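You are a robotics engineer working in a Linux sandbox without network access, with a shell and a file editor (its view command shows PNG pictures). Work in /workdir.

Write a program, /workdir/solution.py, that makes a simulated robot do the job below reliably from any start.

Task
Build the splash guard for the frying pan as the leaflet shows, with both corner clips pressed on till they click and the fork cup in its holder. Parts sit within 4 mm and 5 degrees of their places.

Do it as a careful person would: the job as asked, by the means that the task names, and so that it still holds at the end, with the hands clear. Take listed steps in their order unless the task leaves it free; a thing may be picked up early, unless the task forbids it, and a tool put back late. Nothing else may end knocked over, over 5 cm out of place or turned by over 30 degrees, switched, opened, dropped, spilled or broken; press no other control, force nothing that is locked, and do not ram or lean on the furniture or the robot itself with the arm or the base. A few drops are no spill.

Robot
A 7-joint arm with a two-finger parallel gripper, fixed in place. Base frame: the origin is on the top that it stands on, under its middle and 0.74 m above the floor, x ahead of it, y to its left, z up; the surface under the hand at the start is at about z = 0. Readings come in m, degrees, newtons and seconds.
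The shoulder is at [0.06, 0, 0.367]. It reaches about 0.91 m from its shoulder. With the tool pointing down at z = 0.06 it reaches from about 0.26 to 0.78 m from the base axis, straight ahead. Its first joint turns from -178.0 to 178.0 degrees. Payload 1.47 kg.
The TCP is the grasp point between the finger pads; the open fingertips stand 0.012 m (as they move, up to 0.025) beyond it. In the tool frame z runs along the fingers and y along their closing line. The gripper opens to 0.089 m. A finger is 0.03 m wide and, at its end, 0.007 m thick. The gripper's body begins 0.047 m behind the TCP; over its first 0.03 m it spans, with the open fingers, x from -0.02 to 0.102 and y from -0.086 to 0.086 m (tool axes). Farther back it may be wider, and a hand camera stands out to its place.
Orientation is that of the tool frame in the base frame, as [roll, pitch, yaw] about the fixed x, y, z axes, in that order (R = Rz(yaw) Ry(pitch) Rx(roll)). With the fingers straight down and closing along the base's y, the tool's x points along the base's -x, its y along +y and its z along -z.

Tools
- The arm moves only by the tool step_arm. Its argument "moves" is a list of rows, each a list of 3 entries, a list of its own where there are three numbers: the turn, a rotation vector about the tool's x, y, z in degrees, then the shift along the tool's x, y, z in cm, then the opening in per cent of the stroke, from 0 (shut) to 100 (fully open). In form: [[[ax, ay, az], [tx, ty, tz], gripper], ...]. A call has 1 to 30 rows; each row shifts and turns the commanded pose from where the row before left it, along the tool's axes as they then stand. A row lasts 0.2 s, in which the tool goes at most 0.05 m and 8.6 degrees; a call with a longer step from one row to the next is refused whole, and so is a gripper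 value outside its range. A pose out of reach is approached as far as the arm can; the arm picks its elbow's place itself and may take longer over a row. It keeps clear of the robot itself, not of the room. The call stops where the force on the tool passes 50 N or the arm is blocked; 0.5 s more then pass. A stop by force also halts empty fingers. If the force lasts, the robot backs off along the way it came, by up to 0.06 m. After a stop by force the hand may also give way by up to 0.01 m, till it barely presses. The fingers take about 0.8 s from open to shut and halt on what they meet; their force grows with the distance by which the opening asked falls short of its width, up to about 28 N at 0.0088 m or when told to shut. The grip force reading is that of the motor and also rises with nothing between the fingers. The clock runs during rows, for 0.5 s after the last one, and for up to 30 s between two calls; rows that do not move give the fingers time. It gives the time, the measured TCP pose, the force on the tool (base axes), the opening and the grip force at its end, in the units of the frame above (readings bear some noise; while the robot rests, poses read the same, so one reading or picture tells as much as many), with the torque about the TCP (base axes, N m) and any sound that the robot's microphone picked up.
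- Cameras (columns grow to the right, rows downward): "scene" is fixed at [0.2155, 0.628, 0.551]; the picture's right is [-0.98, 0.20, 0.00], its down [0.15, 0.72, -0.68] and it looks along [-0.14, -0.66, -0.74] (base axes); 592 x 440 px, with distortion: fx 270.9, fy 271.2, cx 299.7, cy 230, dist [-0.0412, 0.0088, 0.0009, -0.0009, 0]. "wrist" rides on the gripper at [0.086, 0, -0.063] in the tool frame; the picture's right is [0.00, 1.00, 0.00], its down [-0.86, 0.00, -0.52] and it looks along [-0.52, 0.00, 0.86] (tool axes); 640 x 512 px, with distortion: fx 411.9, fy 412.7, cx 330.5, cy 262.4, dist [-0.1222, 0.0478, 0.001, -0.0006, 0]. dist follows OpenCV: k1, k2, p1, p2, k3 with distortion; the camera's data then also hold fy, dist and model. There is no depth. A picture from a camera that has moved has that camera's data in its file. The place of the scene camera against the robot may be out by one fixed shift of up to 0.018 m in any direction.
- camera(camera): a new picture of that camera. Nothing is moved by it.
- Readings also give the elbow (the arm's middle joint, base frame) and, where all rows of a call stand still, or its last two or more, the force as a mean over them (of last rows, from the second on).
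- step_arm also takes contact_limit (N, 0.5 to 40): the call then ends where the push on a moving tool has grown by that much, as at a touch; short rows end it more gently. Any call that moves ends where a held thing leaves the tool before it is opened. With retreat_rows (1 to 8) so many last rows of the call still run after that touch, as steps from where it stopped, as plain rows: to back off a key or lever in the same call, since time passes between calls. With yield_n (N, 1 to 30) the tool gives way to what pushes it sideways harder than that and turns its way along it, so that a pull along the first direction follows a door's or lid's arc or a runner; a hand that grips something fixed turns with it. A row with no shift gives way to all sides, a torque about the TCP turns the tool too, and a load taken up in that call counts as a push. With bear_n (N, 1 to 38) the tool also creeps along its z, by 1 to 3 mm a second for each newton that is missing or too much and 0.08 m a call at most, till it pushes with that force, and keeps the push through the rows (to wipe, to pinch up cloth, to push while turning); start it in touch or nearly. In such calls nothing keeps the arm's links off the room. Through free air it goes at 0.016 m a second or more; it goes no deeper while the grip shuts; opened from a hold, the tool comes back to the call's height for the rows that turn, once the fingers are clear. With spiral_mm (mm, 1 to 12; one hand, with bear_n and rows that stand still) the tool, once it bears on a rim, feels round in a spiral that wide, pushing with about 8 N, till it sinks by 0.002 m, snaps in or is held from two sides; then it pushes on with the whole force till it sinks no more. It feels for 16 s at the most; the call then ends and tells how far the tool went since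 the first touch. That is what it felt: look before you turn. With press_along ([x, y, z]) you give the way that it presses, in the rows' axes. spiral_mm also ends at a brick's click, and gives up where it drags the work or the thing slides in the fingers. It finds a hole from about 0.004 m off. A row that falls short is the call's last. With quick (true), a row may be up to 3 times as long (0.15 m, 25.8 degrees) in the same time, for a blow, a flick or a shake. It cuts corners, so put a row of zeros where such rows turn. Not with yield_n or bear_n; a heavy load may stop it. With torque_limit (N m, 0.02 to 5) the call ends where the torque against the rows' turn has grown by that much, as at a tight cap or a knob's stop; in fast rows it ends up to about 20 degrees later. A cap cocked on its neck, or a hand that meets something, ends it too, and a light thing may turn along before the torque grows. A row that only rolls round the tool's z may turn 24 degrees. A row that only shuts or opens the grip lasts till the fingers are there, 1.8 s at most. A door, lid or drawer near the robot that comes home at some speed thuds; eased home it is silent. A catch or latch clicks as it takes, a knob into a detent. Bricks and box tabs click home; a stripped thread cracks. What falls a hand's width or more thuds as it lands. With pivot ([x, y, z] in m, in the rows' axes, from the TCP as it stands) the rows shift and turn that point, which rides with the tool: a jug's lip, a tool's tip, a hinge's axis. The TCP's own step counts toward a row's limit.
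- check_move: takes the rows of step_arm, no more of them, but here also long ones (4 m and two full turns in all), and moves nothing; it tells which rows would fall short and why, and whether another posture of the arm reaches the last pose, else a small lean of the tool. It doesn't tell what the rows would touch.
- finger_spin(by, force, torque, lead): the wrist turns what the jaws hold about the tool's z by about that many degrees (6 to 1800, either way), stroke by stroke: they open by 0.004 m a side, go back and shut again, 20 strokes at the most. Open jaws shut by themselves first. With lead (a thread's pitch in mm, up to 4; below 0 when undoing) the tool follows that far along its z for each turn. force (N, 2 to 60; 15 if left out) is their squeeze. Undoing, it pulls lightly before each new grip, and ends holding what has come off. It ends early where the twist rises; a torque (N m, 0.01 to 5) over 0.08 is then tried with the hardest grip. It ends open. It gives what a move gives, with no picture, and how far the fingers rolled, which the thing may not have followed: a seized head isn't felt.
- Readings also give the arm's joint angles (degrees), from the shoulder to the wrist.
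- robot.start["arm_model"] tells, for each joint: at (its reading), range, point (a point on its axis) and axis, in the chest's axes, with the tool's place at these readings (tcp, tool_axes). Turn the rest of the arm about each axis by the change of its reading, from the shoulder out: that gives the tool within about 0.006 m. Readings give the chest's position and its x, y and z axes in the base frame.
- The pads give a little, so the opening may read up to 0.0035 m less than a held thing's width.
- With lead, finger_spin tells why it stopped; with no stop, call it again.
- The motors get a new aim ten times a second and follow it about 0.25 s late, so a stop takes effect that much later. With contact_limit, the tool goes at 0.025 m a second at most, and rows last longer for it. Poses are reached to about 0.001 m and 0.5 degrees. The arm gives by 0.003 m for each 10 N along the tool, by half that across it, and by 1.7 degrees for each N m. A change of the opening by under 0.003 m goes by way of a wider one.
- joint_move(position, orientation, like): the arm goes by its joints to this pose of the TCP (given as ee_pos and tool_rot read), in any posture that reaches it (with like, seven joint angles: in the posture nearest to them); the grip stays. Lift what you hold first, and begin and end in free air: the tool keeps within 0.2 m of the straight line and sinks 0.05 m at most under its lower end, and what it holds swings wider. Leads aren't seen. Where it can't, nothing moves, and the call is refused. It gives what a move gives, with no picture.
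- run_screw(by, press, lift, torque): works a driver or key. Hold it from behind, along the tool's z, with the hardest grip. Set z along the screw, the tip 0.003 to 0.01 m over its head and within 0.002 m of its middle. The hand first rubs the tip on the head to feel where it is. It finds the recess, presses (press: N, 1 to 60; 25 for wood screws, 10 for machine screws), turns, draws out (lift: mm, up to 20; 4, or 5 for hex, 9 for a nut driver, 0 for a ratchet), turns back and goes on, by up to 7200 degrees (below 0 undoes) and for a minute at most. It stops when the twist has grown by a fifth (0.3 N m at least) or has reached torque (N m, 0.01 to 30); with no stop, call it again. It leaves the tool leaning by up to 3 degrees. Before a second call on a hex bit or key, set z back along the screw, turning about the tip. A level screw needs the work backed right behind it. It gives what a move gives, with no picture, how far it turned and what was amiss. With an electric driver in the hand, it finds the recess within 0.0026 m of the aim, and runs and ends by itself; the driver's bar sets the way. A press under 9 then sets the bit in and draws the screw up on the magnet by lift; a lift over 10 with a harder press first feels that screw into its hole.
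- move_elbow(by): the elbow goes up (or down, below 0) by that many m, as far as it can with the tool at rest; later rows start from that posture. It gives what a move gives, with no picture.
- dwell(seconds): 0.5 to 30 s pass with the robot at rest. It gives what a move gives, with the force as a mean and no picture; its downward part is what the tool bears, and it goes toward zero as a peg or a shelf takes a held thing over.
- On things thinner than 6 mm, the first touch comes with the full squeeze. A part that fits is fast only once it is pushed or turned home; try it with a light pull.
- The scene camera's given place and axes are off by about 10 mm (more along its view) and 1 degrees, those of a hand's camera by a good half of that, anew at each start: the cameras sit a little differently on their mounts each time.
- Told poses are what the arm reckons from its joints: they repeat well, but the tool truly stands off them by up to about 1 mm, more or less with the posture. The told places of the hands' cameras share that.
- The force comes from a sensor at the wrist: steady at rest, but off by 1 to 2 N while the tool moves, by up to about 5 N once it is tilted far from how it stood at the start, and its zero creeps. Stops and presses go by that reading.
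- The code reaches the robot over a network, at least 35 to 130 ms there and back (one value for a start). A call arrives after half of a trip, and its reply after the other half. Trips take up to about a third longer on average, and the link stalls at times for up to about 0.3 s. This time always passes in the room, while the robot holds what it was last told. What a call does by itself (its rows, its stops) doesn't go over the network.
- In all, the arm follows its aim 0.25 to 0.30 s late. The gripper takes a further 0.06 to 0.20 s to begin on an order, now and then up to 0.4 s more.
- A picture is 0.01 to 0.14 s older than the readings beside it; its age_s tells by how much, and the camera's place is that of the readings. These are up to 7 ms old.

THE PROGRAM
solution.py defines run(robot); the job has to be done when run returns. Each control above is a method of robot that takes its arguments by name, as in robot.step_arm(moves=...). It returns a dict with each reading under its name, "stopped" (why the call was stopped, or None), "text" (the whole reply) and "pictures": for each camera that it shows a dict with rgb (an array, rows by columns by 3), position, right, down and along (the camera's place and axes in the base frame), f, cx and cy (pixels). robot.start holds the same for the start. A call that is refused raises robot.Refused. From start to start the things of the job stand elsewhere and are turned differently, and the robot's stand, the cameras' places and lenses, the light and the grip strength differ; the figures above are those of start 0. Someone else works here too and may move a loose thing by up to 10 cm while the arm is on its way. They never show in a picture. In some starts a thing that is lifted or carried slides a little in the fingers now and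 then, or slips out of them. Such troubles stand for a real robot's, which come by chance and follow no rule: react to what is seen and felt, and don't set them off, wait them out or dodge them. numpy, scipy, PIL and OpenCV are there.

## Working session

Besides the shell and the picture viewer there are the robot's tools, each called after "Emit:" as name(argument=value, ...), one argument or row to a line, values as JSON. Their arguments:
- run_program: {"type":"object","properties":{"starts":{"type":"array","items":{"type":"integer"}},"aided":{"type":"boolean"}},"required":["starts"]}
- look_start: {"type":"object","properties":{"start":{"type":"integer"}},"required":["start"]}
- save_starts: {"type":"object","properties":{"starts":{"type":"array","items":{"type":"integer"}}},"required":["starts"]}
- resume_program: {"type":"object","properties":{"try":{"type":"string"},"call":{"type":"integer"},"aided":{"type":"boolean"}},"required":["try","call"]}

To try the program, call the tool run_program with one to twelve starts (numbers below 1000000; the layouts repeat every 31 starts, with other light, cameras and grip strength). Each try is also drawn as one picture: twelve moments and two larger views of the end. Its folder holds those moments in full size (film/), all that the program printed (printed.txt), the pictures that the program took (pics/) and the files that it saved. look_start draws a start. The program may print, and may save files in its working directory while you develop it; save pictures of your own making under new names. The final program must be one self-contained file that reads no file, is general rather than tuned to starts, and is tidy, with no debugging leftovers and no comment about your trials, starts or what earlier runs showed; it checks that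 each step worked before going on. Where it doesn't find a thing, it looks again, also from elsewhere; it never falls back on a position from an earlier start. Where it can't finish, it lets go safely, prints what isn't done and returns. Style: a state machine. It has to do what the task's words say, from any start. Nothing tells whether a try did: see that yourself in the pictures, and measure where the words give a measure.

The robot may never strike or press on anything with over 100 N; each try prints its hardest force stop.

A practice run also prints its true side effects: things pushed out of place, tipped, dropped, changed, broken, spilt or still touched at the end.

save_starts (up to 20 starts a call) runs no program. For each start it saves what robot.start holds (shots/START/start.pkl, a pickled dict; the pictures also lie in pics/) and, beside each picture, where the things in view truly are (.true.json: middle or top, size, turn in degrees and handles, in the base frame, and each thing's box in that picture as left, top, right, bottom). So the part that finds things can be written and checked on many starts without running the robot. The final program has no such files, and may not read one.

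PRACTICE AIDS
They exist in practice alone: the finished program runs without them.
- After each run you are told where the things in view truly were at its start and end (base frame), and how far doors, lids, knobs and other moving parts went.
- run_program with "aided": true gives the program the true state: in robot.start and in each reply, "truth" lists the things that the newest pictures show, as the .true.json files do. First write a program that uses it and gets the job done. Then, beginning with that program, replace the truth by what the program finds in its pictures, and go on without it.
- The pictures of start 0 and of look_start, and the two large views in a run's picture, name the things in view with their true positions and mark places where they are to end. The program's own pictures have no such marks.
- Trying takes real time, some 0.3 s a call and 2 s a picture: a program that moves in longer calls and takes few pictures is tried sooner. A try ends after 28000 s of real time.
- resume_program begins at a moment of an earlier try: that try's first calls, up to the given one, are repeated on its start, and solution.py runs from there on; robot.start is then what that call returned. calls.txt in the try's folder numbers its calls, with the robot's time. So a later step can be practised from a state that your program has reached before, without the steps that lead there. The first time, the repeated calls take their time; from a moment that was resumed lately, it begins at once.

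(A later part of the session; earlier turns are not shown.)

```bash
cd /workdir && cat src/e_arm.py src/f_plan.py
```

```text
# ------------------------------------------------------------------------------- the arm

STROKE = 0.089
SHOULDER = np.array([0.06, 0.0, 0.367])
DAMPING = 1e-4 * np.eye(6)
BEHIND = -0.22          # no link goes farther back than this
WAY_ROOM = 0.008        # kept from everything on the way between two postures
FIXTURES = [Thing(Shape([piece], 0.05), Pose()) for piece in (
    box((-2, 2), (-2, 2), (-0.1, 0)),                   # the counter
    box((-0.15, 0.138), (-0.14, 0.215), (0, 0.1)),      # the robot's stand
    drum(0.04, 0, 1.2) + [-0.11, 0.165, 0])]            # the post on it
COLUMN = Thing(Shape([drum(0.08, 0, 0.43) + SHOULDER * [1, 1, 0]], 0.05), Pose())


class Setback(Exception):
    """A step did not go as it should."""
    weight = 1


class DeadEnd(Setback):
    """All that could be tried has been; more of the same is not likely to help."""
    weight = 3


class Mishap(Setback):
    """A part has slipped or been moved: the way in which it was tried is not at fault."""


def finger_balls(width):
    """The fingers as balls (x, y, z, radius) in the tool frame."""
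    y, tip = width / 2, tip_reach(width)
    return np.array([[x, side * (y + out), tip - back, radius] for side in (-1, 1)
                     for out, back, radius, across in (
                         (0.0035, 0.004, 0.003, (-0.012, -0.004, 0.004, 0.012)),
                         (0.005, 0.018, 0.007, (-0.009, 0.009)),
                         (0.008, 0.034, 0.010, (-0.008, 0.008)))
                     for x in across])


def hand_balls(width):
    """The knuckles, the gripper's body, the camera and the box behind as balls, likewise."""
    y = width / 2
    pairs = [(0, y + 0.012, -0.028, 0.018), (0, y + 0.021, -0.055, 0.021),
             (0, y / 2 + 0.035, -0.08, 0.022), (0, 0.025, -0.125, 0.04),
             (-0.049, 0.012, -0.089, 0.016)]
    singles = [(0, 0, -0.072, 0.026), (0, 0, -0.17, 0.045), (0.086, 0, -0.066, 0.026),
               (0.06, 0, -0.1, 0.02), (-0.042, 0, -0.115, 0.028)]
    return np.array([(x, side * out, z, radius) for x, out, z, radius in pairs for side in (-1, 1)]
                    + singles)


def gripper_balls(width, give=0.0):
    """Both together, with less to spare round the fingers, and by give less round the hand."""
    return np.vstack([hand_balls(width) - [0, 0, 0, give], finger_balls(width) - [0, 0, 0, 0.003]])


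def placed(pose, balls):
    return np.c_[pose(balls[:, :3]), balls[:, 3]]


def clearance(balls, obstacles):
    """The least distance of the balls from the obstacles."""
    return min((shape.distance(pose.local(balls[:, :3])) - balls[:, 3]).min()
               for shape, pose in obstacles)


class Chain:
    """The arm's joints: where they put the tool and the links, and which reach a pose."""

    def __init__(self, start):
        model = start["arm_model"]
        chest = Pose(start["chest position"], np.array(start["chest axes"]).T)
        self.zero = np.array(model["at"])
        self.low, self.high = np.array(model["range"]).T + [[4], [-4]]
        self.low[3], self.high[3] = 28, self.high[3] + 2
        self.points = chest(model["point"])
        self.axes = np.array(model["axis"]) @ chest.R.T
        self.axes /= length(self.axes)[:, None]
        self.tool = chest * Pose(model["tcp"], np.array(model["tool_axes"]).T)

    def forward(self, joints):
        """The tool's pose, and a point and the direction of each joint's axis."""
        moved, points, axes = Pose(), [], []
        for point, axis, change in zip(self.points, self.axes, joints - self.zero):
            points.append(moved(point))
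            axes.append(moved.R @ axis)
            R = turn(*(axis * change))
            moved = moved * Pose(point - R @ point, R)
        return moved * self.tool, np.array(points), np.array(axes)

    def solve(self, goal, seed):
        """Joints near seed that reach goal, the third one moved least; None if there are none."""
        joints = np.clip(seed, self.low, self.high)
        for _ in range(25):
            tool, points, axes = self.forward(joints)
            miss = np.r_[goal.p - tool.p, 0.3 * cv2.Rodrigues(goal.R @ tool.R.T)[0].ravel()]
            if length(miss) < 3e-4:
                return joints
            J = np.hstack([np.cross(axes, tool.p - points), 0.3 * axes]).T
            ease = np.array([1, 1, 0.2, 1, 1, 1, 1])
            for _ in range(2):      # the second time without the joints that are at a stop
                step = np.degrees(J * ease).T @ np.linalg.solve(J * ease @ J.T + DAMPING, miss)
                ease *= np.where(step > 0, joints < self.high, joints > self.low)
            joints = np.clip(joints + step / max(1.0, np.abs(step).max() / 20), self.low, self.high)
        return None

    def postures(self, goal):
        """Elbow-up joints that reach goal, the plainest first."""
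        wrist = goal([0, 0, -0.247]) - SHOULDER
        if length(wrist) < 0.77:
            azimuth = bearing(wrist)
            roll = wrap(270 + azimuth - bearing(goal.R[:, 1]))
            for swivel in (0, -25, 25, -55, 55):
                joints = self.solve(goal, [azimuth - swivel, 15, swivel, 110, 0, 55, roll])
                if joints is not None:
                    yield joints

    def room(self, joints, width, obstacles, load=None):
        """How far the arm, its hand and a Thing held in it stay from everything."""
        tool, points, axes = self.forward(joints)
        upper = np.c_[np.linspace(points[1], points[3], 4)[1:], np.full(3, 0.065)]
        fore = np.vstack([np.linspace(points[4] - 0.34 * axes[4], points[4], 7),
                          points[6] - 0.08 * axes[6]])
        balls = [np.c_[fore, np.full(8, 0.06)], placed(tool, gripper_balls(width))]
        if load:
            balls.append(placed(tool * load.pose, load.shape.balls))
        balls = np.vstack(balls)
        both = np.vstack([upper, balls])
        return min(clearance(both, FIXTURES + obstacles), clearance(balls[7:], [COLUMN]),
                   (both[:, 0] - both[:, 3]).min() - BEHIND)

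    def passable(self, start, end, room):
        """Whether the tool stays up, near its straight line and clear between two postures."""
        path = np.linspace(start, end, 2 * int(np.abs(end - start).max() / 12) + 5)
        places = np.array([self.forward(joints)[0].p for joints in path])
        sinks = min(places[[0, -1], 2]) - places[:, 2].min()
        strays = length(places - np.linspace(places[0], places[-1], len(path))).max()
        least = min(WAY_ROOM, room(start) - 0.001, room(end) - 0.001)
        return sinks < 0.02 and strays < 0.13 and all(room(at) >= least for at in path[1:-1])

    def route(self, start, end, room, depth=3):
        """Postures that lead from start to end, each passable from the last; or None."""
        if self.passable(start, end, room):
            return [end]
        first, tool, last = (self.forward(at)[0] for at in (start, (start + end) / 2, end))
        out = (tool.p - SHOULDER) * [1, 1, 0]
        reach, height = np.clip(length(out), 0.33, 0.68), max(first.p[2], last.p[2])
        for reach, lift in ((reach, 0), (reach, 0.05), (0.56, 0.05)) if depth else ():
            goal = Pose(SHOULDER + out * reach / length(out), tool.R).at_height(height + lift)
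            middle = self.solve(goal, (start + end) / 2)
            if middle is not None and room(middle) > WAY_ROOM:
                there = self.route(start, middle, room, depth - 1)
                onward = there and self.route(middle, end, room, depth - 1)
                if onward:
                    return there + onward
        return None


class Arm:
    """The robot's controls, in terms of poses in the base frame."""

    def __init__(self, robot):
        self.robot, self.chain = robot, Chain(robot.start)
        self.reading = robot.start
        self.aim, self.opening = self.tool, STROKE
        self.mount = Pose()
        self.skew = robot.start["pictures"]["wrist"]["position"] - self.tool(CAMERA.p)

    @property
    def tool(self):
        axes = Rotation.from_euler("xyz", self.reading["tool_rot"], degrees=True).as_matrix()
        return Pose(self.reading["ee_pos"], axes)

    @property
    def joints(self):
        return np.array(self.reading["joint angles"])

    @property
    def width(self):
        return self.reading["gripper_width"]

    def rows(self, goal, speed):
        """The rows of a straight move from the present aim to goal."""
        way, spin = goal.p - self.aim.p, turn_of(self.aim.R.T @ goal.R)
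        count = int(max(length(way) / (0.2 * speed), length(spin) / 5)) + 1
        return [[list(spin / count), list(100 * way / count @ self.aim.R @ turn(*spin * i / count)),
                 100 * self.opening / STROKE] for i in range(count)]

    def still(self, count):
        return [[[0, 0, 0], [0, 0, 0], 100 * self.opening / STROKE]] * count

    def run_rows(self, rows, **options):
        """Runs the rows; tells why they were stopped, if they were."""
        for first in range(0, len(rows), 30):
            self.reading = self.robot.step_arm(moves=rows[first:first + 30], **options)
            if self.reading["stopped"]:
                return self.reading["stopped"]
        return None

    def line(self, goal, speed=0.12, **options):
        """Moves straight to goal; tells why it was stopped, if it was."""
        stopped = self.run_rows(self.rows(goal, speed) + self.still(1), **options)
        if stopped:
            way, spin = goal.p - self.aim.p, turn_of(self.aim.R.T @ goal.R)
            done = np.clip((self.tool.p - self.aim.p) @ way / max(way @ way, 1e-9), 0, 1)
            goal = Pose(self.aim.p + done * way, self.aim.R @ turn(*spin * done))
        self.aim = goal
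        return stopped

    def move(self, goal, speed=0.12):
        """Moves straight to goal through free air."""
        if self.line(goal, speed) or length(self.tool.p - goal.p) > 0.005:
            raise Setback(f"a move fell short ({self.reading['stopped']})")

    def set_opening(self, opening):
        self.opening = min(opening, STROKE)
        self.run_rows(self.still(2))

    def travel(self, postures, obstacles, load=None):
        """Goes by the joints to the first of the postures to which there is a free way."""
        room = partial(self.chain.room, width=self.width, obstacles=obstacles, load=load)
        routes = (self.chain.route(self.joints, joints, room) for joints in postures)
        route = next(filter(None, routes), None)
        if not route:
            raise Setback("there is no free way for the arm")
        for waypoint in route:
            goal = self.chain.forward(waypoint)[0]
            angles = Rotation.from_matrix(goal.R).as_euler("xyz", degrees=True)
            self.reading = self.robot.joint_move(
                position=list(goal.p), orientation=list(angles), like=list(waypoint))
            stopped = self.reading["stopped"]
            self.aim = self.tool if stopped else goal
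            if stopped:
                raise (Mishap if "left the tool" in stopped else Setback)(stopped)

    def view(self):
        """A wrist picture, taken at rest."""
        self.reading = self.robot.dwell(seconds=0.5)
        picture = self.robot.camera(camera="wrist")["pictures"]["wrist"]
        axes = Rotation.from_matrix(np.c_[picture["right"], picture["down"], picture["along"]])
        told = Pose(picture["position"] - self.skew, axes.as_matrix())
        return View(picture, told, self.mount, self.width)

    def look(self, target, distance, heading, obstacles, low=False):
        """A picture of target from about this distance and heading; from above, or from low."""
        pitches, least = ((-20, -10, -30, 0), 0.15) if low else ((10, 0, 25, -15, 45), 0.24)
        axes = (pointing_down(heading + aside, pitch)
                for aside in (0, 25, -25, 50, -50, 90, -90, 180) for pitch in pitches)
        goals = (Pose(target - R @ CAMERA([0, 0, distance]), R) for R in axes)
        postures = (joints for goal in goals if goal.p[2] > least
                    for joints in self.chain.postures(goal)
                    if self.chain.room(joints, self.width, obstacles) > 0.02)
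        self.travel(itertools.islice(postures, 12), obstacles)
        return self.view()


# ------------------------------------------------------------------------------ planning

# How a part is handled: its width, how much wider the fingers open round it, the height on its
# axis at which it is held and how far inside the fingertips, the hand's pitches, the turns about
# its axis under which it looks the same, and how far over the grip the hand stops to look.
Handling = namedtuple("Handling", "width slack hold inset pitches turns hover")
ANY_PITCH = sorted(range(-180, 180, 15), key=abs)
HANDLING = {WIDE: Handling(0.003, 0.015, 0.055, 0.0245, (0, 15, 30), (0, 180), 0.13),
            WING: Handling(0.003, 0.015, 0.055, 0.0245, (0, 15, 30), (0,), 0.13),
            CLIP: Handling(0.030, 0.020, 0.0035, 0.0, ANY_PITCH, range(0, 360, 90), 0.085),
            CUP: Handling(0.0475, 0.020, 0.018, 0.008, ANY_PITCH, range(0, 360, 15), 0.085)}
CARRY_HEIGHT = 0.22     # of a carried part's lowest point: over the finished guard
STEEPEST = 62           # the hand's greatest lean
LEAST_ROOM = 0.002
GIVES = 0.0, 0.005      # how much of the margin round the hand is given up: as a rule, and at need

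Step = namedtuple("Step", "name shape place")
STEPS = [Step("the wide panel", WIDE, level(0, 0, 0.091, 90)),
         Step("the wing by the holder", WING, level(0.0965, ARM_Y, 0.091, 0)),
         Step("the other wing", WING, level(0.0965, -ARM_Y, 0.091, 0)),
         Step("the clip by the holder", CLIP, level(0, ARM_Y, 0.164, 0)),
         Step("the other clip", CLIP, level(0, -ARM_Y, 0.164, 0)),
         Step("the fork cup", CUP, level(*RING[:2], 0.0525, 0))]

# A stop is a part's pose with the tool's pose and the joints straight over it.  A transfer
# takes a part from one stop to another, with grip as the tool's pose in the part's frame.
Stop = namedtuple("Stop", "pose top joints cost")
Transfer = namedtuple("Transfer", "thing grip pick place cost")


def alike(shape, pose):
    """The poses in which the part looks the same."""
    if shape is CUP and lies(pose):
        pose = pose * Pose(R=turn(z=bearing(pose.R[2])))
    return [pose * Pose(R=turn(z=angle)) for angle in HANDLING[shape].turns]


def fits_round(shape, grip):
    """Whether the part goes between the fingers and stays clear of the rest of the hand."""
    how = HANDLING[shape]
    return span(shape, grip) + how.slack < STROKE and clearance(
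        placed(grip, hand_balls(how.width)[2:]), [Thing(shape, Pose())]) > 0


@lru_cache(maxsize=None)
def grips(shape, pitch):
    """The tool's poses in the part's frame for this pitch of the hand."""
    how = HANDLING[shape]
    options = (Pose([0, 0, how.hold if abs(pitch) <= 90 else -how.hold], pointing_down(heading, pitch))
               * Pose([0, 0, how.inset - tip_reach(how.width)])
               for heading in ((0, 180) if shape is WING else (0,)))
    return [grip for grip in options if fits_round(shape, grip)]


def cheapest(options):
    return min(filter(None, options), key=lambda option: option.cost, default=None)


def span(shape, grip):
    """How wide the part is between the fingers of this grip."""
    return np.ptp(shape.corners @ grip.R[:, 1])


class Planner:
    """Chooses how one part is gripped, so that it can be both taken and put down."""

    def __init__(self, arm, obstacles, failed, give=0.0):
        self.chain, self.joints, self.give = arm.chain, arm.joints, give
        self.obstacles, self.failed, self.stops = obstacles, failed, {}

    def stop(self, shape, pose, grip):
        """The hand's way straight down to a part at pose; None if it is not free."""
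        tool, width = pose * grip, span(shape, grip) + HANDLING[shape].slack
        lean = angle_between(tool.R[:, 2], -UP)
        if lean > STEEPEST or abs(tool.R[2, 1]) > 0.3:
            return None
        top = tool.shifted(UP * max(CARRY_HEIGHT - pose(shape.corners)[:, 2].min(), 0.05))
        balls = gripper_balls(width, self.give)
        swept = [placed(tool.at_height(z), balls) for z in np.arange(tool.p[2], top.p[2], 0.01)]
        hand_room = min(clearance(np.vstack(swept), FIXTURES + self.obstacles), 0.02)
        tried = sum(length(top.p - other.p) < 0.02 and length(turn_of(top.R.T @ other.R)) < 10
                    for other in self.failed)
        for joints in self.chain.postures(tool) if hand_room >= LEAST_ROOM else ():
            room, wrist = hand_room, joints[4]
            for z in np.linspace(tool.p[2], top.p[2], 4):
                joints = self.chain.solve(tool.at_height(z), joints)
                if joints is None or abs(joints[4] - wrist) > 70:
                    break
                room = min(room, self.chain.room(joints, width, self.obstacles) + self.give)
            else:
                if room >= LEAST_ROOM:
                    strain = abs(joints[2]) / 2 + max(abs(joints[6]) - 155, 0)
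                    cost = lean + strain + 1500 * (0.02 - room) + 60 * tried
                    return Stop(pose, top, joints, cost)
        return None

    def stops_at(self, shape, pose, grip):
        key = tuple(np.r_[pose.p, pose.R.ravel(), grip.p, grip.R.ravel()].round(4))
        if key not in self.stops:
            options = (self.stop(shape, same, grip) for same in alike(shape, pose))
            self.stops[key] = [stop for stop in options if stop]
        return self.stops[key]

    def transfer(self, thing, grip, pick, put):
        swing = np.abs(np.diff([self.joints, pick.joints, put.joints], axis=0)).max(1)
        return Transfer(thing, grip, pick, put, pick.cost + put.cost + swing @ [0.02, 0.08])

    def direct(self, thing, place):
        """The easiest transfer of the thing to place, if there is one."""
        shape, best = thing.shape, None
        for pitch in HANDLING[shape].pitches:
            if best and best.cost < 2 * abs(pitch) - thing.pose.tilt - place.tilt:
                break
            best = cheapest([best] + [self.transfer(thing, grip, pick, put)
                                      for grip in grips(shape, pitch)
                                      for pick in self.stops_at(shape, thing.pose, grip)
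                                      for put in self.stops_at(shape, place, grip)])
        return best

    def free_spots(self, near):
        """Level places among the other things, in easy reach and with room round them."""
        sides = [pose.p[1] for shape, pose in self.obstacles if shape in (FOOT, RACK, MAT)]
        points = box(np.arange(0.22, 0.45, 0.02), np.arange(min(sides), max(sides) + 0.2, 0.02),
                     [0.03])
        rooms = np.min([shape.distance(pose.local(points)) for shape, pose in
                        FIXTURES[1:] + self.obstacles if shape is not MAT], 0)
        merit = (np.minimum(rooms, 0.2) - 0.1 * length(points - near)
                 - 0.3 * np.abs(length((points - SHOULDER)[:, :2]) - 0.55))
        spots = []
        for point in points[np.argsort(-merit)][rooms[np.argsort(-merit)] > 0.06]:
            if len(spots) < 8 and all(length(point - spot) > 0.07 for spot in spots):
                if len({ground(point + edge, self.obstacles) for edge in circle(0.044, 0, 12)[0]}) < 2:
                    spots.append(point)
        return spots

    def aslant(self, thing):
        """The easiest grip and stop for the thing as it lies, from whatever side."""
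        shape, pose = thing
        options = []
        for heading, pitch in itertools.product(range(0, 360, 15), (0, 15, -15, 30, 45)):
            grip = (Pose(R=pose.R.T @ pointing_down(pose.yaw + heading, pitch))
                    * Pose([0, 0, 0.003 - tip_reach(HANDLING[shape].width)]))
            pick = fits_round(shape, grip) and self.stop(shape, pose, grip)
            if pick:
                options.append((pick.cost + 2000 * span(shape, grip), grip, pick))
        return min(options, key=lambda option: option[0], default=(None,) * 3)[1:]

    def detour(self, thing, place):
        """A transfer to a free spot from which the thing can go on to place: stood up if it
        can be, else laid down, else just taken out as it lies."""
        shape, goals = thing.shape, [place]
        grip, pick = self.aslant(thing)
        spots = self.free_spots(thing.pose.p) if pick else []
        for R, yaws in ((np.eye(3), (0, 30, 60)), (LYING, range(0, 360, 30)),
                        (thing.pose.R, range(0, 360, 30))):
            onward = list(goals)
            for spot in spots:
                poses = [resting(shape, turn(z=yaw) @ R, spot, self.obstacles) for yaw in yaws]
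                poses = [pose for pose in poses
                         if any(self.direct(Thing(shape, pose), goal) for goal in onward)]
                best = cheapest(self.direct(thing, pose) for pose in poses)
                if not best and R is thing.pose.R:
                    puts = filter(None, (self.stop(shape, pose, grip) for pose in poses))
                    best = cheapest(self.transfer(thing, grip, pick, put) for put in puts)
                if best:
                    return best
                goals += poses
        return None
```

```bash
cd /workdir && cat src/g_machine.py; cat dev/harness.py; cat dev/drops.py
```

```text
# ------------------------------------------------------------------------- state machine

ROSTER = {FOOT: 1, LEAFLET: 1, RACK: 1, MAT: 1, WIDE: 1, WING: 2, CUP: 1, CLIP: 2}
UNSEEN = [Thing(Shape([box((-0.2, 0.7), (-0.5, 1.0), (0, 0.27))], 0.1), Pose())]
FOOT_MIDDLE = np.array([0.0925, 0.0277, 0.03])
# Points to look at, with the camera's heading, that between them cover the counter.
TOUR = [(np.array([x, y, 0.03]), heading) for x, y, heading in (
    (0.33, 0.26, 180), (0.30, 0.60, 150), (0.20, 0.55, 330), (0.34, -0.07, 270),
    (0.34, -0.07, 180), (0.33, 0.26, 90), (0.45, 0.45, 220), (0.30, 0.70, 250),
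    (0.22, 0.35, 20), (0.30, -0.25, 140))]
RETRIES = ((0, 0), (0, 0), (0.004, 0), (-0.004, 0), (0, 0.003), (0, -0.003))
PATIENCE = 12           # the weight of the setbacks that are put up with in one step


class Builder:
    """Each state is a method that does one thing, checks it and returns the next state."""

    def __init__(self, robot):
        self.arm, self.refused = Arm(robot), robot.Refused
        self.things = []        # the foot, the boards, the leaflet and the loose parts
        self.built = []         # the steps that are done
        self.clicked = set()
        self.failed = []        # poses of the hand from which something went wrong
        self.setbacks = Counter()
        self.last_seen = []     # the point near which the step's part was last, if any
        self.step = self.transfer = self.stop = self.held = None
        self.seat_at = None     # where in the foot's frame the carried part goes, if it does

    def run(self):
        state = self.survey
        while state:
            try:
                state = state()
            except (Setback, self.refused) as setback:
                print(f"{state.__name__}: {setback}")
                self.setbacks[self.step] += getattr(setback, "weight", 1)
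                if self.stop and not isinstance(setback, Mishap):
                    self.failed.append(self.stop.top)
                if state == self.give_up:
                    break
                state = self.recover if self.setbacks[self.step] <= PATIENCE else self.give_up
        undone = [step.name for step in STEPS if step not in self.built]
        print("Not done: " + ", ".join(undone) if undone else "The splash guard is built.")

    # What is known

    def loose(self, shape):
        return [thing for thing in self.things if thing.shape is shape]

    @property
    def foot(self):
        return next((thing.pose for thing in self.loose(FOOT)), None)

    def ready(self):
        return bool(self.foot and self.loose(self.step.shape))

    def known(self, but=None):
        """All that stands on the counter, but for one thing or step."""
        built = [Thing(step.shape, self.foot * step.place) for step in self.built
                 if self.foot and step is not but]
        return [thing for thing in self.things if thing is not but] + built

    def replace(self, thing, by):
        self.things = [other for other in self.things if other is not thing] + [by] * bool(by)

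    def look(self, target, heading, distance=0.42, low=False):
        """A picture of target; the things that it shows to be gone are forgotten."""
        obstacles = self.known() if self.foot and self.loose(LEAFLET) else UNSEEN
        view = self.arm.look(target, distance, heading, obstacles, low)
        for thing in self.things:
            if gone(thing, view, self.known(but=thing)):
                self.replace(thing, None)
        return view

    def look_round(self, target):
        """Two pictures of target, from the left and from the right."""
        return [self.look(target, bearing(target - SHOULDER) + aside, 0.4) for aside in (120, 240)]

    def look_across(self, panel):
        """A picture of a panel's face, from the side that the hand turns to the least."""
        facing = bearing(-self.arm.tool.R[:, 0])
        return self.look(panel.p, facing + wrap(panel.yaw + 90 - facing, 180), 0.38)

    def find_missing(self, views):
        def missing(shape):
            return ROSTER[shape] - len(self.loose(shape)) - sum(
                step.shape is shape for step in self.built)

        for shape in ROSTER:
            while missing(shape) > 0:
                found = FINDERS[shape](views, self.known())
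                if not found or missing(found.shape) <= 0:
                    break
                self.things.append(found)

    def follow_foot(self, views, held=()):
        """Fits the foot anew, if the pictures show enough of it."""
        foot, = self.loose(FOOT)
        others = self.known(but=foot) + list(held)
        if sum(len(view.outline(FOOT, foot.pose, others)[0]) for view in views) > 150:
            self.replace(foot, believed(FOOT, *best_fit(FOOT, [foot.pose], views, FLAT / 8, others),
                                        0.5))
            if not self.foot:
                raise Setback("the foot is not where it was")

    def at_place(self, step, views):
        """The step's part as it stands at its place, and whether it is seated there."""
        part = self.foot and near_place(step.shape, self.foot * step.place, views,
                                        self.known(but=step))
        if not part:
            return None, False
        off = (self.foot * step.place).inverse() * part.pose
        angle = off.tilt if step.shape is CUP else length(turn_of(off.R))
        return part, length(off.p[:2]) < 0.004 and abs(off.p[2]) < 0.006 and angle < 4

    def holding(self):
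        if self.held is None or self.arm.opening > 0:
            return False
        shape = self.held.shape
        least = max(0.4 * HANDLING[shape].width, HANDLING[shape].width - 0.004)
        return least < self.arm.width < span(shape, self.transfer.grip) + 0.003

    def check_hold(self):
        if not self.holding():
            raise Mishap(f"{self.step.name} has slipped out of the fingers")

    # Moves that several states share

    def rise(self, height):
        self.arm.line(self.arm.aim.at_height(max(height, self.arm.aim.p[2])))

    def lower(self, goal, force):
        """Lowers the tool a little past goal, till it touches; gives its height over goal."""
        self.arm.line(goal.shifted(-0.006 * UP), contact_limit=force)
        if "snap" in str(self.arm.reading.get("heard")):
            self.clicked.add(self.step)
        return self.arm.tool.p[2] - goal.p[2]

    def let_go(self):
        """Opens the fingers, if they are shut, and rises to the top of the present stop."""
        if self.arm.opening == 0:
            self.arm.set_opening(self.arm.width + HANDLING[self.step.shape].slack)
        self.held = None
        self.rise(self.stop.top.p[2] if self.stop else 0.33)

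    def put_down(self, stop):
        """Sets the held part down at a stop that the hand is over, and lets go."""
        goal = stop.pose * self.held.pose.inverse()
        self.stop, self.last_seen = stop, [stop.pose.p]
        self.arm.move(goal.at_height(self.arm.aim.p[2]))
        self.lower(goal, 4)
        self.let_go()

    # The states

    def survey(self):
        """Finds the foot, calibrates the camera on it and finds the other things."""
        self.rise(0.35)
        self.arm.mount, views = Pose(), []
        for target, heading in TOUR:
            views.append(self.arm.look(target, 0.48, heading, UNSEEN))
            foot = find_foot(views[-1:], [])
            if foot:
                break
        else:
            raise DeadEnd("the foot is nowhere to be seen")
        middle = foot.pose(FOOT_MIDDLE)
        for target, heading in [(middle, 100), *TOUR[1:3], (middle, 0), (middle, 270), *TOUR[3:5]]:
            views.append(self.arm.look(target, 0.44, heading, UNSEEN))
        pose, mount = calibrate(level(*foot.pose.p[:2], 0, foot.pose.yaw), views)
        if support(FOOT, pose, views) < SURE:
            raise Setback("the pictures of the foot do not agree")
        self.arm.mount, self.things = mount, [Thing(FOOT, pose)]
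        self.find_missing(views)
        return self.choose

    def choose(self):
        """Takes up the leaflet's next step; after a setback, with a new look round."""
        self.transfer = self.stop = None
        self.step = next((step for step in STEPS if step not in self.built), None)
        if self.setbacks[self.step] >= PATIENCE:
            return self.give_up
        if not self.step:
            return self.inspect
        return self.examine if self.ready() and not self.setbacks[self.step] else self.search

    def search(self):
        """Looks for the step's part at its place, then where it was last, then all over."""
        self.arm.set_opening(STROKE)
        views = self.look_round(self.foot(self.step.place.p)) if self.foot else []
        part, seated = self.at_place(self.step, views)
        if part:
            return self.accept(part, seated)
        near = [thing.pose.p for thing in self.loose(self.step.shape)][:1] or self.last_seen
        for point in near + [target for target, _ in TOUR]:
            views = views[-2:] + self.look_round(point)
            self.find_missing(views)
            if self.ready():
                return self.examine
        raise DeadEnd(f"{self.step.name} is nowhere to be seen")

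    def accept(self, part, seated):
        """The state that follows once the step's part has been seen at its place."""
        off = (self.foot * self.step.place).inverse() * part.pose
        if part.shape is CLIP and not (seated and self.step in self.clicked) and (
                length(off.p[:2]) < 0.005 and off.p[2] < 0.012 and off.tilt < 15):
            return self.press
        if seated:
            self.built.append(self.step)
            self.last_seen = []
            return self.choose
        self.setbacks[self.step] += 1
        self.things = [thing for thing in self.things if thing.shape is not part.shape] + [part]
        return self.plan if self.setbacks[self.step] < PATIENCE else self.give_up

    def examine(self):
        """Looks where a panel stands along its slot, or which end of a lying cup is open."""
        shape, first = self.loose(self.step.shape)[0]
        if shape in PANELS:
            view = self.look_across(first)
            for panel in self.loose(shape):
                self.replace(panel, face_on(panel, view, self.known(but=panel)))
        elif shape is CUP and lies(first):
            ends = first([[0, 0, -CUP_HEIGHT / 2], [0, 0, CUP_HEIGHT / 2]])
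            views = [self.look(end, bearing(end - first.p), 0.32, low=True) for end in ends]
            for cup in self.loose(CUP):
                self.replace(cup, mouth_first(cup, views, self.known(but=cup)))
        if not self.ready():
            raise Mishap(f"{self.step.name} is not where it was")
        return self.plan

    def plan(self):
        """Chooses the part, the grip and, if it cannot go there at once, a stop on the way."""
        place = self.foot * self.step.place
        ways = [Planner.direct] + [Planner.detour] * (self.step.shape not in PANELS)
        for give, way in itertools.product(GIVES, ways):
            self.transfer = cheapest(
                way(Planner(self.arm, self.known(but=thing), self.failed, give), thing, place)
                for thing in self.loose(self.step.shape))
            if self.transfer:
                goal = self.foot.inverse() * self.transfer.place.pose
                self.seat_at = goal if way is Planner.direct else None
                return self.approach
        raise DeadEnd(f"there is no grip that brings {self.step.name} to its place")

    def approach(self):
        """Goes down to just over the part and looks whether it still stands as planned."""
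        thing, grip, stop = self.transfer[:3]
        how, self.stop, self.last_seen = HANDLING[thing.shape], stop, [thing.pose.p]
        self.arm.travel([stop.joints], self.known())
        self.arm.set_opening(span(thing.shape, grip) + how.slack)
        hover = min((stop.pose * grip).p[2] + how.hover, stop.top.p[2])
        if self.arm.line(stop.top.at_height(hover), contact_limit=4):
            raise Setback("the hand met something on its way down")
        seen = from_over(Thing(thing.shape, stop.pose), self.arm.view(), self.known(but=thing))
        if not seen or length(seen.pose.p - stop.pose.p) > 0.008:
            self.replace(thing, None)
            raise Setback(f"{self.step.name} is not where it was")
        self.stop = stop._replace(pose=seen.pose)
        self.transfer = self.transfer._replace(pick=self.stop)
        return self.grip

    def grip(self):
        """Goes down round the part and, if it is still there, shuts the fingers on it."""
        (shape, _), grip, (pose, *_) = self.transfer[:3]
        self.replace(self.transfer.thing, None)
        self.arm.line(pose * grip, contact_limit=4)
        if length(self.arm.tool.p - (pose * grip).p) > 0.004:
            raise Setback("the hand met something on its way down")
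        if shape not in PANELS and gone(Thing(shape, pose), self.arm.view(), self.known()):
            raise Setback(f"{self.step.name} is not where it was")
        self.arm.set_opening(0)
        self.held = Thing(shape, Pose(self.arm.tool.local(pose.p) * [1, 0, 1], grip.R.T))
        if not self.holding():
            raise Setback(f"the fingers shut to {self.arm.width} m, not on {self.step.name}")
        return self.carry

    def carry(self):
        """Lifts the part straight up and takes it over the place where it is put down."""
        self.arm.line(self.arm.aim.at_height(self.stop.top.p[2]), 0.1)
        self.check_hold()
        self.stop = self.transfer.place
        self.arm.travel([self.stop.joints], self.known(), self.held)
        self.check_hold()
        return self.seat if self.seat_at else self.park

    def park(self):
        """Sets the part down on a free spot, to be gripped anew."""
        self.held = in_hand(self.held, self.arm.view())
        self.put_down(self.stop)
        self.setbacks[self.step] += 1
        return self.choose

    def seat(self):
        """Lowers the part into its place till it bears there; a clip, till it clicks."""
        shape, clear = self.held.shape, self.arm.aim.p[2]
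        for x, y in RETRIES[:1] if shape in PANELS else RETRIES:
            view = self.arm.view()
            self.check_hold()
            if shape not in PANELS:
                self.held = in_hand(self.held, view)
            self.follow_foot([view], [Thing(shape, view.tool * self.held.pose)])
            place = self.foot * self.seat_at * Pose([x, y, 0])
            goal, self.last_seen = place * self.held.pose.inverse(), [place.p]
            past_wide = self.foot.R[:, 0] * (0.005 if shape is WING else 0)
            self.arm.move(goal.at_height(clear).shifted(past_wide))
            if shape is not WING or not self.arm.line(goal.shifted(0.062 * UP), contact_limit=5):
                gap = self.lower(goal, 10 if shape is CLIP else 5)
                if shape is CLIP and self.step not in self.clicked and gap < 0.008:
                    gap = self.lower(goal, 20)
                self.check_hold()
                if -0.005 < gap < (0.022 if shape in PANELS else 0.008):
                    self.let_go()
                    return self.check
            self.check_hold()
            self.rise(clear)
        raise Setback(f"{self.step.name} does not go into its place")

    def check(self):
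        """Looks whether the part that was let go of sits in its place; in doubt, twice more."""
        place, self.stop = self.foot * self.step.place, None
        views = [self.look_across(place) if self.step.shape in PANELS else self.arm.view()]
        part, seated = self.at_place(self.step, views)
        if not seated:
            part, seated = self.at_place(self.step, views + self.look_round(place.p))
        if not part:
            raise Setback(f"{self.step.name} is not seen in its place")
        return self.accept(part, seated)

    def press(self):
        """Presses a clip that sits on its corner home, with the fingers shut."""
        place = self.foot * self.step.place
        planner = Planner(self.arm, self.known(), self.failed)
        grip, self.stop = min(
            ((grip, stop) for pitch in (0, 15, 30)
             for grip in [Pose([0, 0, CLIP_HEIGHT / 2], pointing_down(0, pitch))
                          * Pose([0, 0, -tip_reach(0)])]
             for stop in planner.stops_at(CLIP, place, grip)),
            key=lambda option: option[1].cost, default=(None, None))
        if not grip:
            raise Setback(f"{self.step.name} cannot be reached")
        self.arm.travel([self.stop.joints], self.known())
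        self.arm.set_opening(0)
        gap = self.lower(self.stop.pose * grip, 25)
        self.rise(self.stop.top.p[2])
        self.arm.set_opening(STROKE)
        self.last_seen = [place.p]
        if gap > 0.002:
            raise Setback(f"{self.step.name} does not go home")
        self.clicked.add(self.step)
        return self.check

    def inspect(self):
        """Looks at the finished guard from three sides and measures each part's place."""
        self.arm.set_opening(STROKE)
        middle = self.foot(FOOT_MIDDLE + 0.07 * UP)
        views = [self.look(middle, bearing(middle - SHOULDER) + aside, 0.4)
                 for aside in (270, 180, 90)]
        self.follow_foot(views)
        astray = [step for step in STEPS if not self.at_place(step, views)[1]]
        self.built = [step for step in STEPS if step not in astray]
        if any(step.shape in PANELS for step in astray):
            return self.give_up
        if astray:
            raise Setback(f"{astray[0].name} is not in its place")
        return None

    def recover(self):
        """Frees the hand: puts back what it holds, or else opens and rises."""
        if self.holding():
            self.rise(self.transfer.pick.top.p[2])
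            self.arm.travel([self.transfer.pick.joints], self.known(), self.held)
            self.put_down(self.transfer.pick)
        elif self.stop:
            if self.held:
                self.last_seen = [(self.last_seen[0] + self.arm.tool.at_height(0).p) / 2]
            self.let_go()
        return self.choose if self.step or self.things else self.survey

    def give_up(self):
        """Lowers what the hand still holds till it rests, lets go and rises."""
        if self.holding():
            self.arm.line(self.arm.aim.at_height(0.02), contact_limit=3)
        self.let_go()


def run(robot):
    Builder(robot).run()


# ---- development harness
import pickle, time, traceback
np.set_printoptions(legacy='1.25',precision=3, suppress=True, linewidth=200)
LOG = {"n": 0, "truth": [], "views": []}
_view = Arm.view
def view_logged(self):
    robot = self.robot
    class Spy:
        def __getattr__(s, k): return getattr(robot, k)
        def camera(s, **k):
            r = robot.camera(**k); LOG["reply"] = r; return r
    self.robot = Spy()
    try: v = _view(self)
    finally: self.robot = robot
    r = LOG["reply"]; LOG["truth"] = r.get("truth", []); v.name = "v%02d" % LOG["n"]; LOG["n"] += 1
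    pic = dict(r["pictures"]["wrist"])
    pickle.dump({"pictures": {"wrist": pic}, "truth": LOG["truth"], "skew": self.skew, "mount": (self.mount.p, self.mount.R), "tag": LOG.get("state"), "things": [(KEYS[t.shape], t.pose.p, t.pose.R) for t in LOG["b"].things], "built": [STEPS.index(t) for t in LOG["b"].built], "step": STEPS.index(LOG["b"].step) if LOG["b"].step else None,
                 "arm": {k: x for k, x in self.reading.items() if k not in ("pictures", "truth")}}, open(v.name + ".pkl", "wb"))
    return v
Arm.view = view_logged

NAMES={FOOT:'splash guard foot',RACK:'slotted panel board',MAT:'teal clip board',LEAFLET:'splash guard leaflet',WIDE:'wide guard panel',WING:'guard wing',CLIP:'corner clip',CUP:'fork cup'}
KEYS={FOOT:'FOOT',RACK:'RACK',MAT:'MAT',LEAFLET:'LEAFLET',WIDE:'WIDE',WING:'WING',CLIP:'CLIP',CUP:'CUP'}
def log(*a):
    with open('log.txt','a') as f: print(*a,file=f)
def terr(shape,pose):
    T=[t for t in LOG['truth'] if t['name']==NAMES[shape]]
    if not T or pose is None: return ''
    c=pose([.0925,.0277,.033]) if shape is FOOT else pose.p
    t=min(T,key=lambda t:length(np.array(t['centre'])-c)); e=(np.array(t['centre'])-c)*1000
    return 'true-est[%.1f %.1f %.1f] tilt %.0f/%d'%(*e,pose.tilt,t['tilt'])
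def traced(name):
    f=getattr(Builder,name)
    def g(self):
        LOG['state']=name; LOG['b']=self; r=self.arm.reading
        log('%6.1f %-8s v%02d'%(r['clock'],name,LOG['n']),self.step.name if self.step else '')
        try: out=f(self)
        except Exception as e:
            log('   !!',type(e).__name__,e,self.arm.reading['ee_pos'],self.arm.width); 
            if not isinstance(e,(Setback,self.refused)): log(traceback.format_exc())
            raise
        if name=='survey': log('   mount',self.arm.mount.p*1000,turn_of(self.arm.mount.R),'skew',self.arm.skew*1000,[NAMES[t.shape].split()[-2 if t.shape in(RACK,MAT) else -1] for t in self.things])
        if name=='plan' and self.transfer:
            t=self.transfer; ln=lambda st:round(angle_between(st.top.R[:,2],-UP))
            log('   from',t.pick.pose.p,'tilt',round(t.pick.pose.tilt),'to',t.place.pose.p,'lean',ln(t.pick),ln(t.place),'cost',round(t.cost),'' if self.seat_at else 'PARK')
        if name=='grip': log('   width',self.arm.width,'held',(self.held.pose.p-self.transfer.grip.inverse().p)*1000)
        return out
    g.__name__=name; setattr(Builder,name,g)
for _n in 'survey search examine plan approach grip carry park seat check press inspect recover give_up'.split(): traced(_n)
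_lower=Builder.lower
def lower(self,goal,force):
    gap=_lower(self,goal,force); r=self.arm.reading
    log('   lower gap %.1f'%(gap*1000),'xy',(self.arm.tool.p-goal.p)[:2]*1000,'F',r['ft_force'],r.get('heard',''),(r['stopped'] or 'no stop')[:45]); return gap
Builder.lower=lower
_ff=Builder.follow_foot
def follow_foot(self,views,held=()):
    old=self.foot; _ff(self,views,held)
    log('   foot',(self.foot.p-old.p)[:2]*1000,round(self.foot.yaw-old.yaw,2),terr(FOOT,self.foot),*['| held %s %s %s'%(((self.held.pose.p-self.transfer.grip.inverse().p)*1000).round(1),turn_of(self.held.pose.R@self.transfer.grip.R).round(1),terr(*h)) for h in held])
Builder.follow_foot=follow_foot
_ap=Builder.at_place
def at_place(self,step,views):
    part,ok=_ap(self,step,views)
    if part:
        off=(self.foot*step.place).inverse()*part.pose
        log('   at_place',step.name,ok,off.p*1000,turn_of(off.R).round(1),'%.2f'%support(step.shape,part.pose,views,self.known(but=step)),terr(*part))
    else: log('   at_place',step.name,'none')
    return part,ok
Builder.at_place=at_place
_gone=gone
def gone(thing,view,others):
    g=_gone(thing,view,others)
    if g: log('   GONE',view.name,NAMES[thing.shape],thing.pose.p,terr(*thing))
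    return g
for _s,_f in list(FINDERS.items()):
    def _g(views,known,_f=_f,_s=_s):
        t=_f(views,known)
        if LOG['state']!='survey' or not t: log('   find',NAMES[_s],None if not t else (NAMES[t.shape],t.pose.p,round(t.pose.tilt),round(support(*t,views,known),2),terr(*t)))
        return t
    FINDERS[_s]=_g
_fo=from_over
def from_over(thing,view,others):
    t=_fo(thing,view,others)
    log('   over',view.name,*((((t.pose.p-thing.pose.p)*1000).round(1),'%.2f'%support(*t,[view],others),terr(*t)) if t else ('NONE',terr(*thing)))); return t
_fc=face_on
def face_on(thing,view,others):
    t=_fc(thing,view,others)
    log('   face',view.name,*((((t.pose.p-thing.pose.p)*1000).round(1),'%.2f'%support(*t,[view],others),terr(*t)) if t else ('NONE',terr(*thing)))); return t

_carry=Builder.carry; DROPPED=set(); RNG=None
def carry(self):
    global RNG
    if RNG is None: RNG=np.random.default_rng(int(abs(self.arm.mount.p[0])*1e7))
    if self.step.shape in DROP and self.step not in DROPPED:
        DROPPED.add(self.step); h=RNG.uniform(.06,.19); log('   DROP test at',round(h,2))
        goal=self.arm.aim.shifted(h*UP); self.arm.line(goal,.1)
        if self.holding():
            self.arm.set_opening(self.arm.width+.006); self.arm.set_opening(0)
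        self.check_hold()
    return _carry(self)
carry.__name__='carry'; Builder.carry=carry
```

```bash
cd /workdir && cat runs/018_start58/log.txt | cut -c1-190 | sed -n '/fork cup/,$p' | head -150; cat dev/t6.py; cat dev/off.py; cat dev/ed.py
```

```text
 257.5 examine  v28 the fork cup
 269.0 plan     v30 the fork cup
   from [0.221 0.502 0.024] tilt 90 to [0.419 0.319 0.052] lean 30 60 cost 137 
 269.0 approach v30 the fork cup
   over v30 [ 0.4  3.  -0.1] 0.56 true-est[-1.3 -5.2 0.1] tilt 90/90
 280.3 grip     v31 the fork cup
   width 0.0473 held [ 0.068 -0.     0.286]
   DROP test at 0.19
 293.9 recover  v32 the fork cup
 296.6 search   v32 the fork cup
   at_place the fork cup none
   find fork cup ('fork cup', array([-0.057,  0.859,  0.024]), 90, 0.83, 'true-est[172.4 -357.6 23.0] tilt 90/137')
 316.3 examine  v36 the fork cup
   !! Setback there is no free way for the arm [0.1603, 0.555, 0.3076] 0.0888
 316.3 recover  v36 the fork cup
 316.3 search   v36 the fork cup
   at_place the fork cup none
   GONE v38 fork cup [-0.057  0.859  0.024] true-est[172.4 -357.6 23.0] tilt 90/137
   find fork cup None
   find fork cup ('fork cup', array([ 0.128, -0.008,  0.024]), 90, 0.68, 'true-est[-13.0 508.5 23.0] tilt 90/137')
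 345.9 examine  v42 the fork cup
   GONE v42 fork cup [ 0.128 -0.008  0.024] true-est[-13.0 508.5 23.0] tilt 90/137
   GONE v43 splash guard leaflet [ 0.1    0.445 -0.   ] 
   !! Mishap the fork cup is not where it was [0.1284, -0.1394, 0.1668] 0.0888
 360.7 recover  v44 the fork cup
 360.7 search   v44 the fork cup
   at_place the fork cup none
   find splash guard leaflet ('splash guard leaflet', array([0.098, 0.437, 0.   ]), 0, 0.63, 'true-est[-93.8 8.1 133.0] tilt 0/0')
   find fork cup ('fork cup', array([-0.082,  0.859,  0.024]), 90, 0.91, 'true-est[197.5 -357.5 23.0] tilt 90/137')
 381.4 examine  v48 the fork cup
   !! Setback there is no free way for the arm [0.1595, 0.5542, 0.3074] 0.0888
 381.4 recover  v48 the fork cup
 381.4 search   v48 the fork cup
   at_place the fork cup none
   GONE v50 fork cup [-0.082  0.859  0.024] true-est[197.5 -357.5 23.0] tilt 90/137
   find fork cup None
   find fork cup ('fork cup', array([ 0.128, -0.008,  0.024]), 90, 0.68, 'true-est[-13.1 508.5 23.0] tilt 90/137')
 409.1 examine  v54 the fork cup
   GONE v54 fork cup [ 0.128 -0.008  0.024] true-est[-13.1 508.5 23.0] tilt 90/137
   GONE v55 splash guard leaflet [0.098 0.437 0.   ] 
   !! Mishap the fork cup is not where it was [0.1283, -0.139, 0.1665] 0.0888
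 423.2 recover  v56 the fork cup
 423.2 search   v56 the fork cup
   at_place the fork cup none
   find splash guard leaflet ('splash guard leaflet', array([0.098, 0.435, 0.   ]), 0, 0.63, 'true-est[-93.9 10.1 133.0] tilt 0/0')
   find fork cup ('fork cup', array([-0.087,  0.859,  0.024]), 90, 0.84, 'true-est[201.9 -357.5 23.0] tilt 90/137')
 443.1 examine  v60 the fork cup
   !! Setback there is no free way for the arm [0.1601, 0.5545, 0.3076] 0.0888
 443.1 recover  v60 the fork cup
 443.1 search   v60 the fork cup
   at_place the fork cup none
   GONE v62 fork cup [-0.087  0.859  0.024] true-est[201.9 -357.5 23.0] tilt 90/137
   find fork cup None
   find fork cup ('fork cup', array([ 0.128, -0.007,  0.024]), 90, 0.72, 'true-est[-12.9 508.5 23.0] tilt 90/137')
 470.1 examine  v66 the fork cup
   GONE v66 fork cup [ 0.128 -0.007  0.024] true-est[-12.9 508.5 23.0] tilt 90/137
   GONE v67 splash guard leaflet [0.098 0.435 0.   ] 
   !! Mishap the fork cup is not where it was [0.1288, -0.1386, 0.1671] 0.0888
 482.7 recover  v68 the fork cup
 482.7 search   v68 the fork cup
   at_place the fork cup none
   find splash guard leaflet ('splash guard leaflet', array([0.098, 0.437, 0.   ]), 0, 0.67, 'true-est[-93.6 7.8 133.0] tilt 0/0')
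   find fork cup ('fork cup', array([-0.085,  0.859,  0.024]), 90, 0.86, 'true-est[200.3 -358.1 23.0] tilt 90/137')
 503.1 examine  v72 the fork cup
   !! Setback there is no free way for the arm [0.16, 0.5541, 0.307] 0.0888
 503.1 recover  v72 the fork cup
 503.1 search   v72 the fork cup
   at_place the fork cup none
   GONE v74 fork cup [-0.085  0.859  0.024] true-est[200.3 -358.1 23.0] tilt 90/137
   find fork cup None
   find fork cup ('fork cup', array([ 0.128, -0.008,  0.024]), 90, 0.68, 'true-est[-13.3 508.5 23.0] tilt 90/137')
 531.3 examine  v78 the fork cup
   GONE v78 fork cup [ 0.128 -0.008  0.024] true-est[-13.3 508.5 23.0] tilt 90/137
   GONE v79 splash guard leaflet [0.098 0.437 0.   ] 
   !! Mishap the fork cup is not where it was [0.135, -0.1397, 0.1709] 0.0891
 543.6 recover  v80 the fork cup
 543.6 search   v80 the fork cup
   GONE v80 splash guard foot [ 0.27   0.151 -0.   ] true-est[-36.6 -247.6 0.0] tilt 0/0
   at_place the fork cup none
   find splash guard foot None
   find splash guard leaflet ('splash guard leaflet', array([ 0.097,  0.437, -0.   ]), 0, 0.71, 'true-est[-93.5 7.7 133.0] tilt 0/0')
   find fork cup ('fork cup', array([-0.084,  0.859,  0.024]), 90, 0.84, 'true-est[199.1 -357.9 23.0] tilt 90/137')
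   find splash guard foot None
   find splash guard foot None
   find splash guard foot None
   GONE v90 slotted panel board [ 0.377 -0.127 -0.   ] true-est[-65.8 -202.9 19.0] tilt 0/0
   find splash guard foot None
   find slotted panel board ('slotted panel board', array([ 0.312, -0.329, -0.   ]), 0, 0.82, '')
   find splash guard foot None
   find splash guard foot None
   find splash guard foot None
   find splash guard foot None
   find splash guard foot None
   find splash guard foot None
   !! DeadEnd the fork cup is nowhere to be seen [0.3675, -0.2333, 0.3257] 0.0888
 697.8 recover  v104 the fork cup
 697.8 give_up  v104 the fork cup
exec(open('/workdir/dev/off.py').read())
ims=[]
for a in sys.argv[1:]:
    run,n=a.split(':'); v=ld(run,n,None); ims.append(overlay(v,[t for t in v.known if t.shape in (CLIP,CUP,WING,WIDE)],.8))
    tool=v.tool; w=v.arm['gripper_width']; print(a,v.tag,tool.p,'head %.0f lean %.0f'%(bearing(-tool.R[:,0]),angle_between(tool.R[:,2],-UP)),v.arm['joint angles'])
    for name,B in (('hand',hand_balls(w)),('fing',finger_balls(w))):
        P=placed(tool,B); d=np.array([t.shape.distance(t.pose.local(P[:,:3]))-P[:,3] for t in v.known if t.shape is not CLIP]); i=np.unravel_index(d.argmin(),d.shape); print('  ',name,'%.1f'%(d.min()*1000),B[i[1]])
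tile(ims,min(3,len(ims)))
import pickle,glob,os,time,sys
for f in sorted(glob.glob('/workdir/src/[a-y]_*.py')): exec(compile(open(f).read(),f,'exec'))
np.set_printoptions(precision=2,suppress=True,linewidth=200)
def ld(run,n,mount=Pose(),skew=np.zeros(3)):
    d=pickle.load(open(f'/workdir/runs/{run}/{n}.pkl','rb')); p=d['pictures']['wrist']; skew=d.get('skew',skew)
    if mount is None: mount=Pose(*d['mount'])
    told=Pose(p['position']-skew,Rotation.from_matrix(np.array([p['right'],p['down'],p['along']]).T).as_matrix())
    v=View(p,told,mount,d['arm']['gripper_width']); v.rgb=p['rgb']; v.truth=d.get('truth',[]); v.name=n; v.tag=d.get('tag'); v.arm=d['arm']; v.run=run
    v.things=[Thing(globals()[k],Pose(p,R)) for k,p,R in d.get('things',[])]; v.built=[STEPS[i] for i in d.get('built',[])]; v.step=None if d.get('step') is None else STEPS[d['step']]
    v.foot=next((t.pose for t in v.things if t.shape is FOOT),None); v.known=v.things+[Thing(t.shape,v.foot*t.place) for t in v.built if v.foot]
    return v
def tr(views,name):
    out={}
    for v in views:
        for t in v.truth:
            if t['name']==name: out[tuple(t['centre'])]=t
    return list(out.values())
def overlay(v,items,scale=1.5,gamma=.7,others=()):
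    im=cv2.resize((255*(v.rgb[:,:,::-1]/255.)**gamma).astype(np.uint8),None,fx=scale,fy=scale,interpolation=cv2.INTER_CUBIC)
    for shape,pose in items:
        if pose is None: continue
        P,px,n=v.outline(shape,pose,others)
        if len(P)==0: continue
        ok=v.nearest_edges(px,n,1.5)[1]
        for q,o in zip(np.round((px+.5)*scale-.5).astype(int),ok): cv2.circle(im,(int(q[0]),int(q[1])),1,(0,255,0) if o else (255,0,255),-1)
    cv2.putText(im,v.name,(5,25),0,.8,(0,255,255),2)
    return im
def tile(ims,cols,out='/workdir/pics/o.png'):
    ims=list(ims)
    while len(ims)%cols: ims.append(ims[0]*0)
    cv2.imwrite(out,np.vstack([np.hstack(ims[i:i+cols]) for i in range(0,len(ims),cols)]))
def sub(f,a,b,n=1):
    f='/workdir/src/'+f; s=open(f).read(); assert s.count(a)>=1,(f,a)
    if n==1: assert s.count(a)==1,(f,a,s.count(a))
    open(f,'w').write(s.replace(a,b))
def between(f,a,b,new):
    f='/workdir/src/'+f; s=open(f).read(); assert s.count(a)==1,(f,a,s.count(a)); i=s.index(a); j=s.index(b,i) if b else len(s)
    open(f,'w').write(s[:i]+new+s[j:])
```

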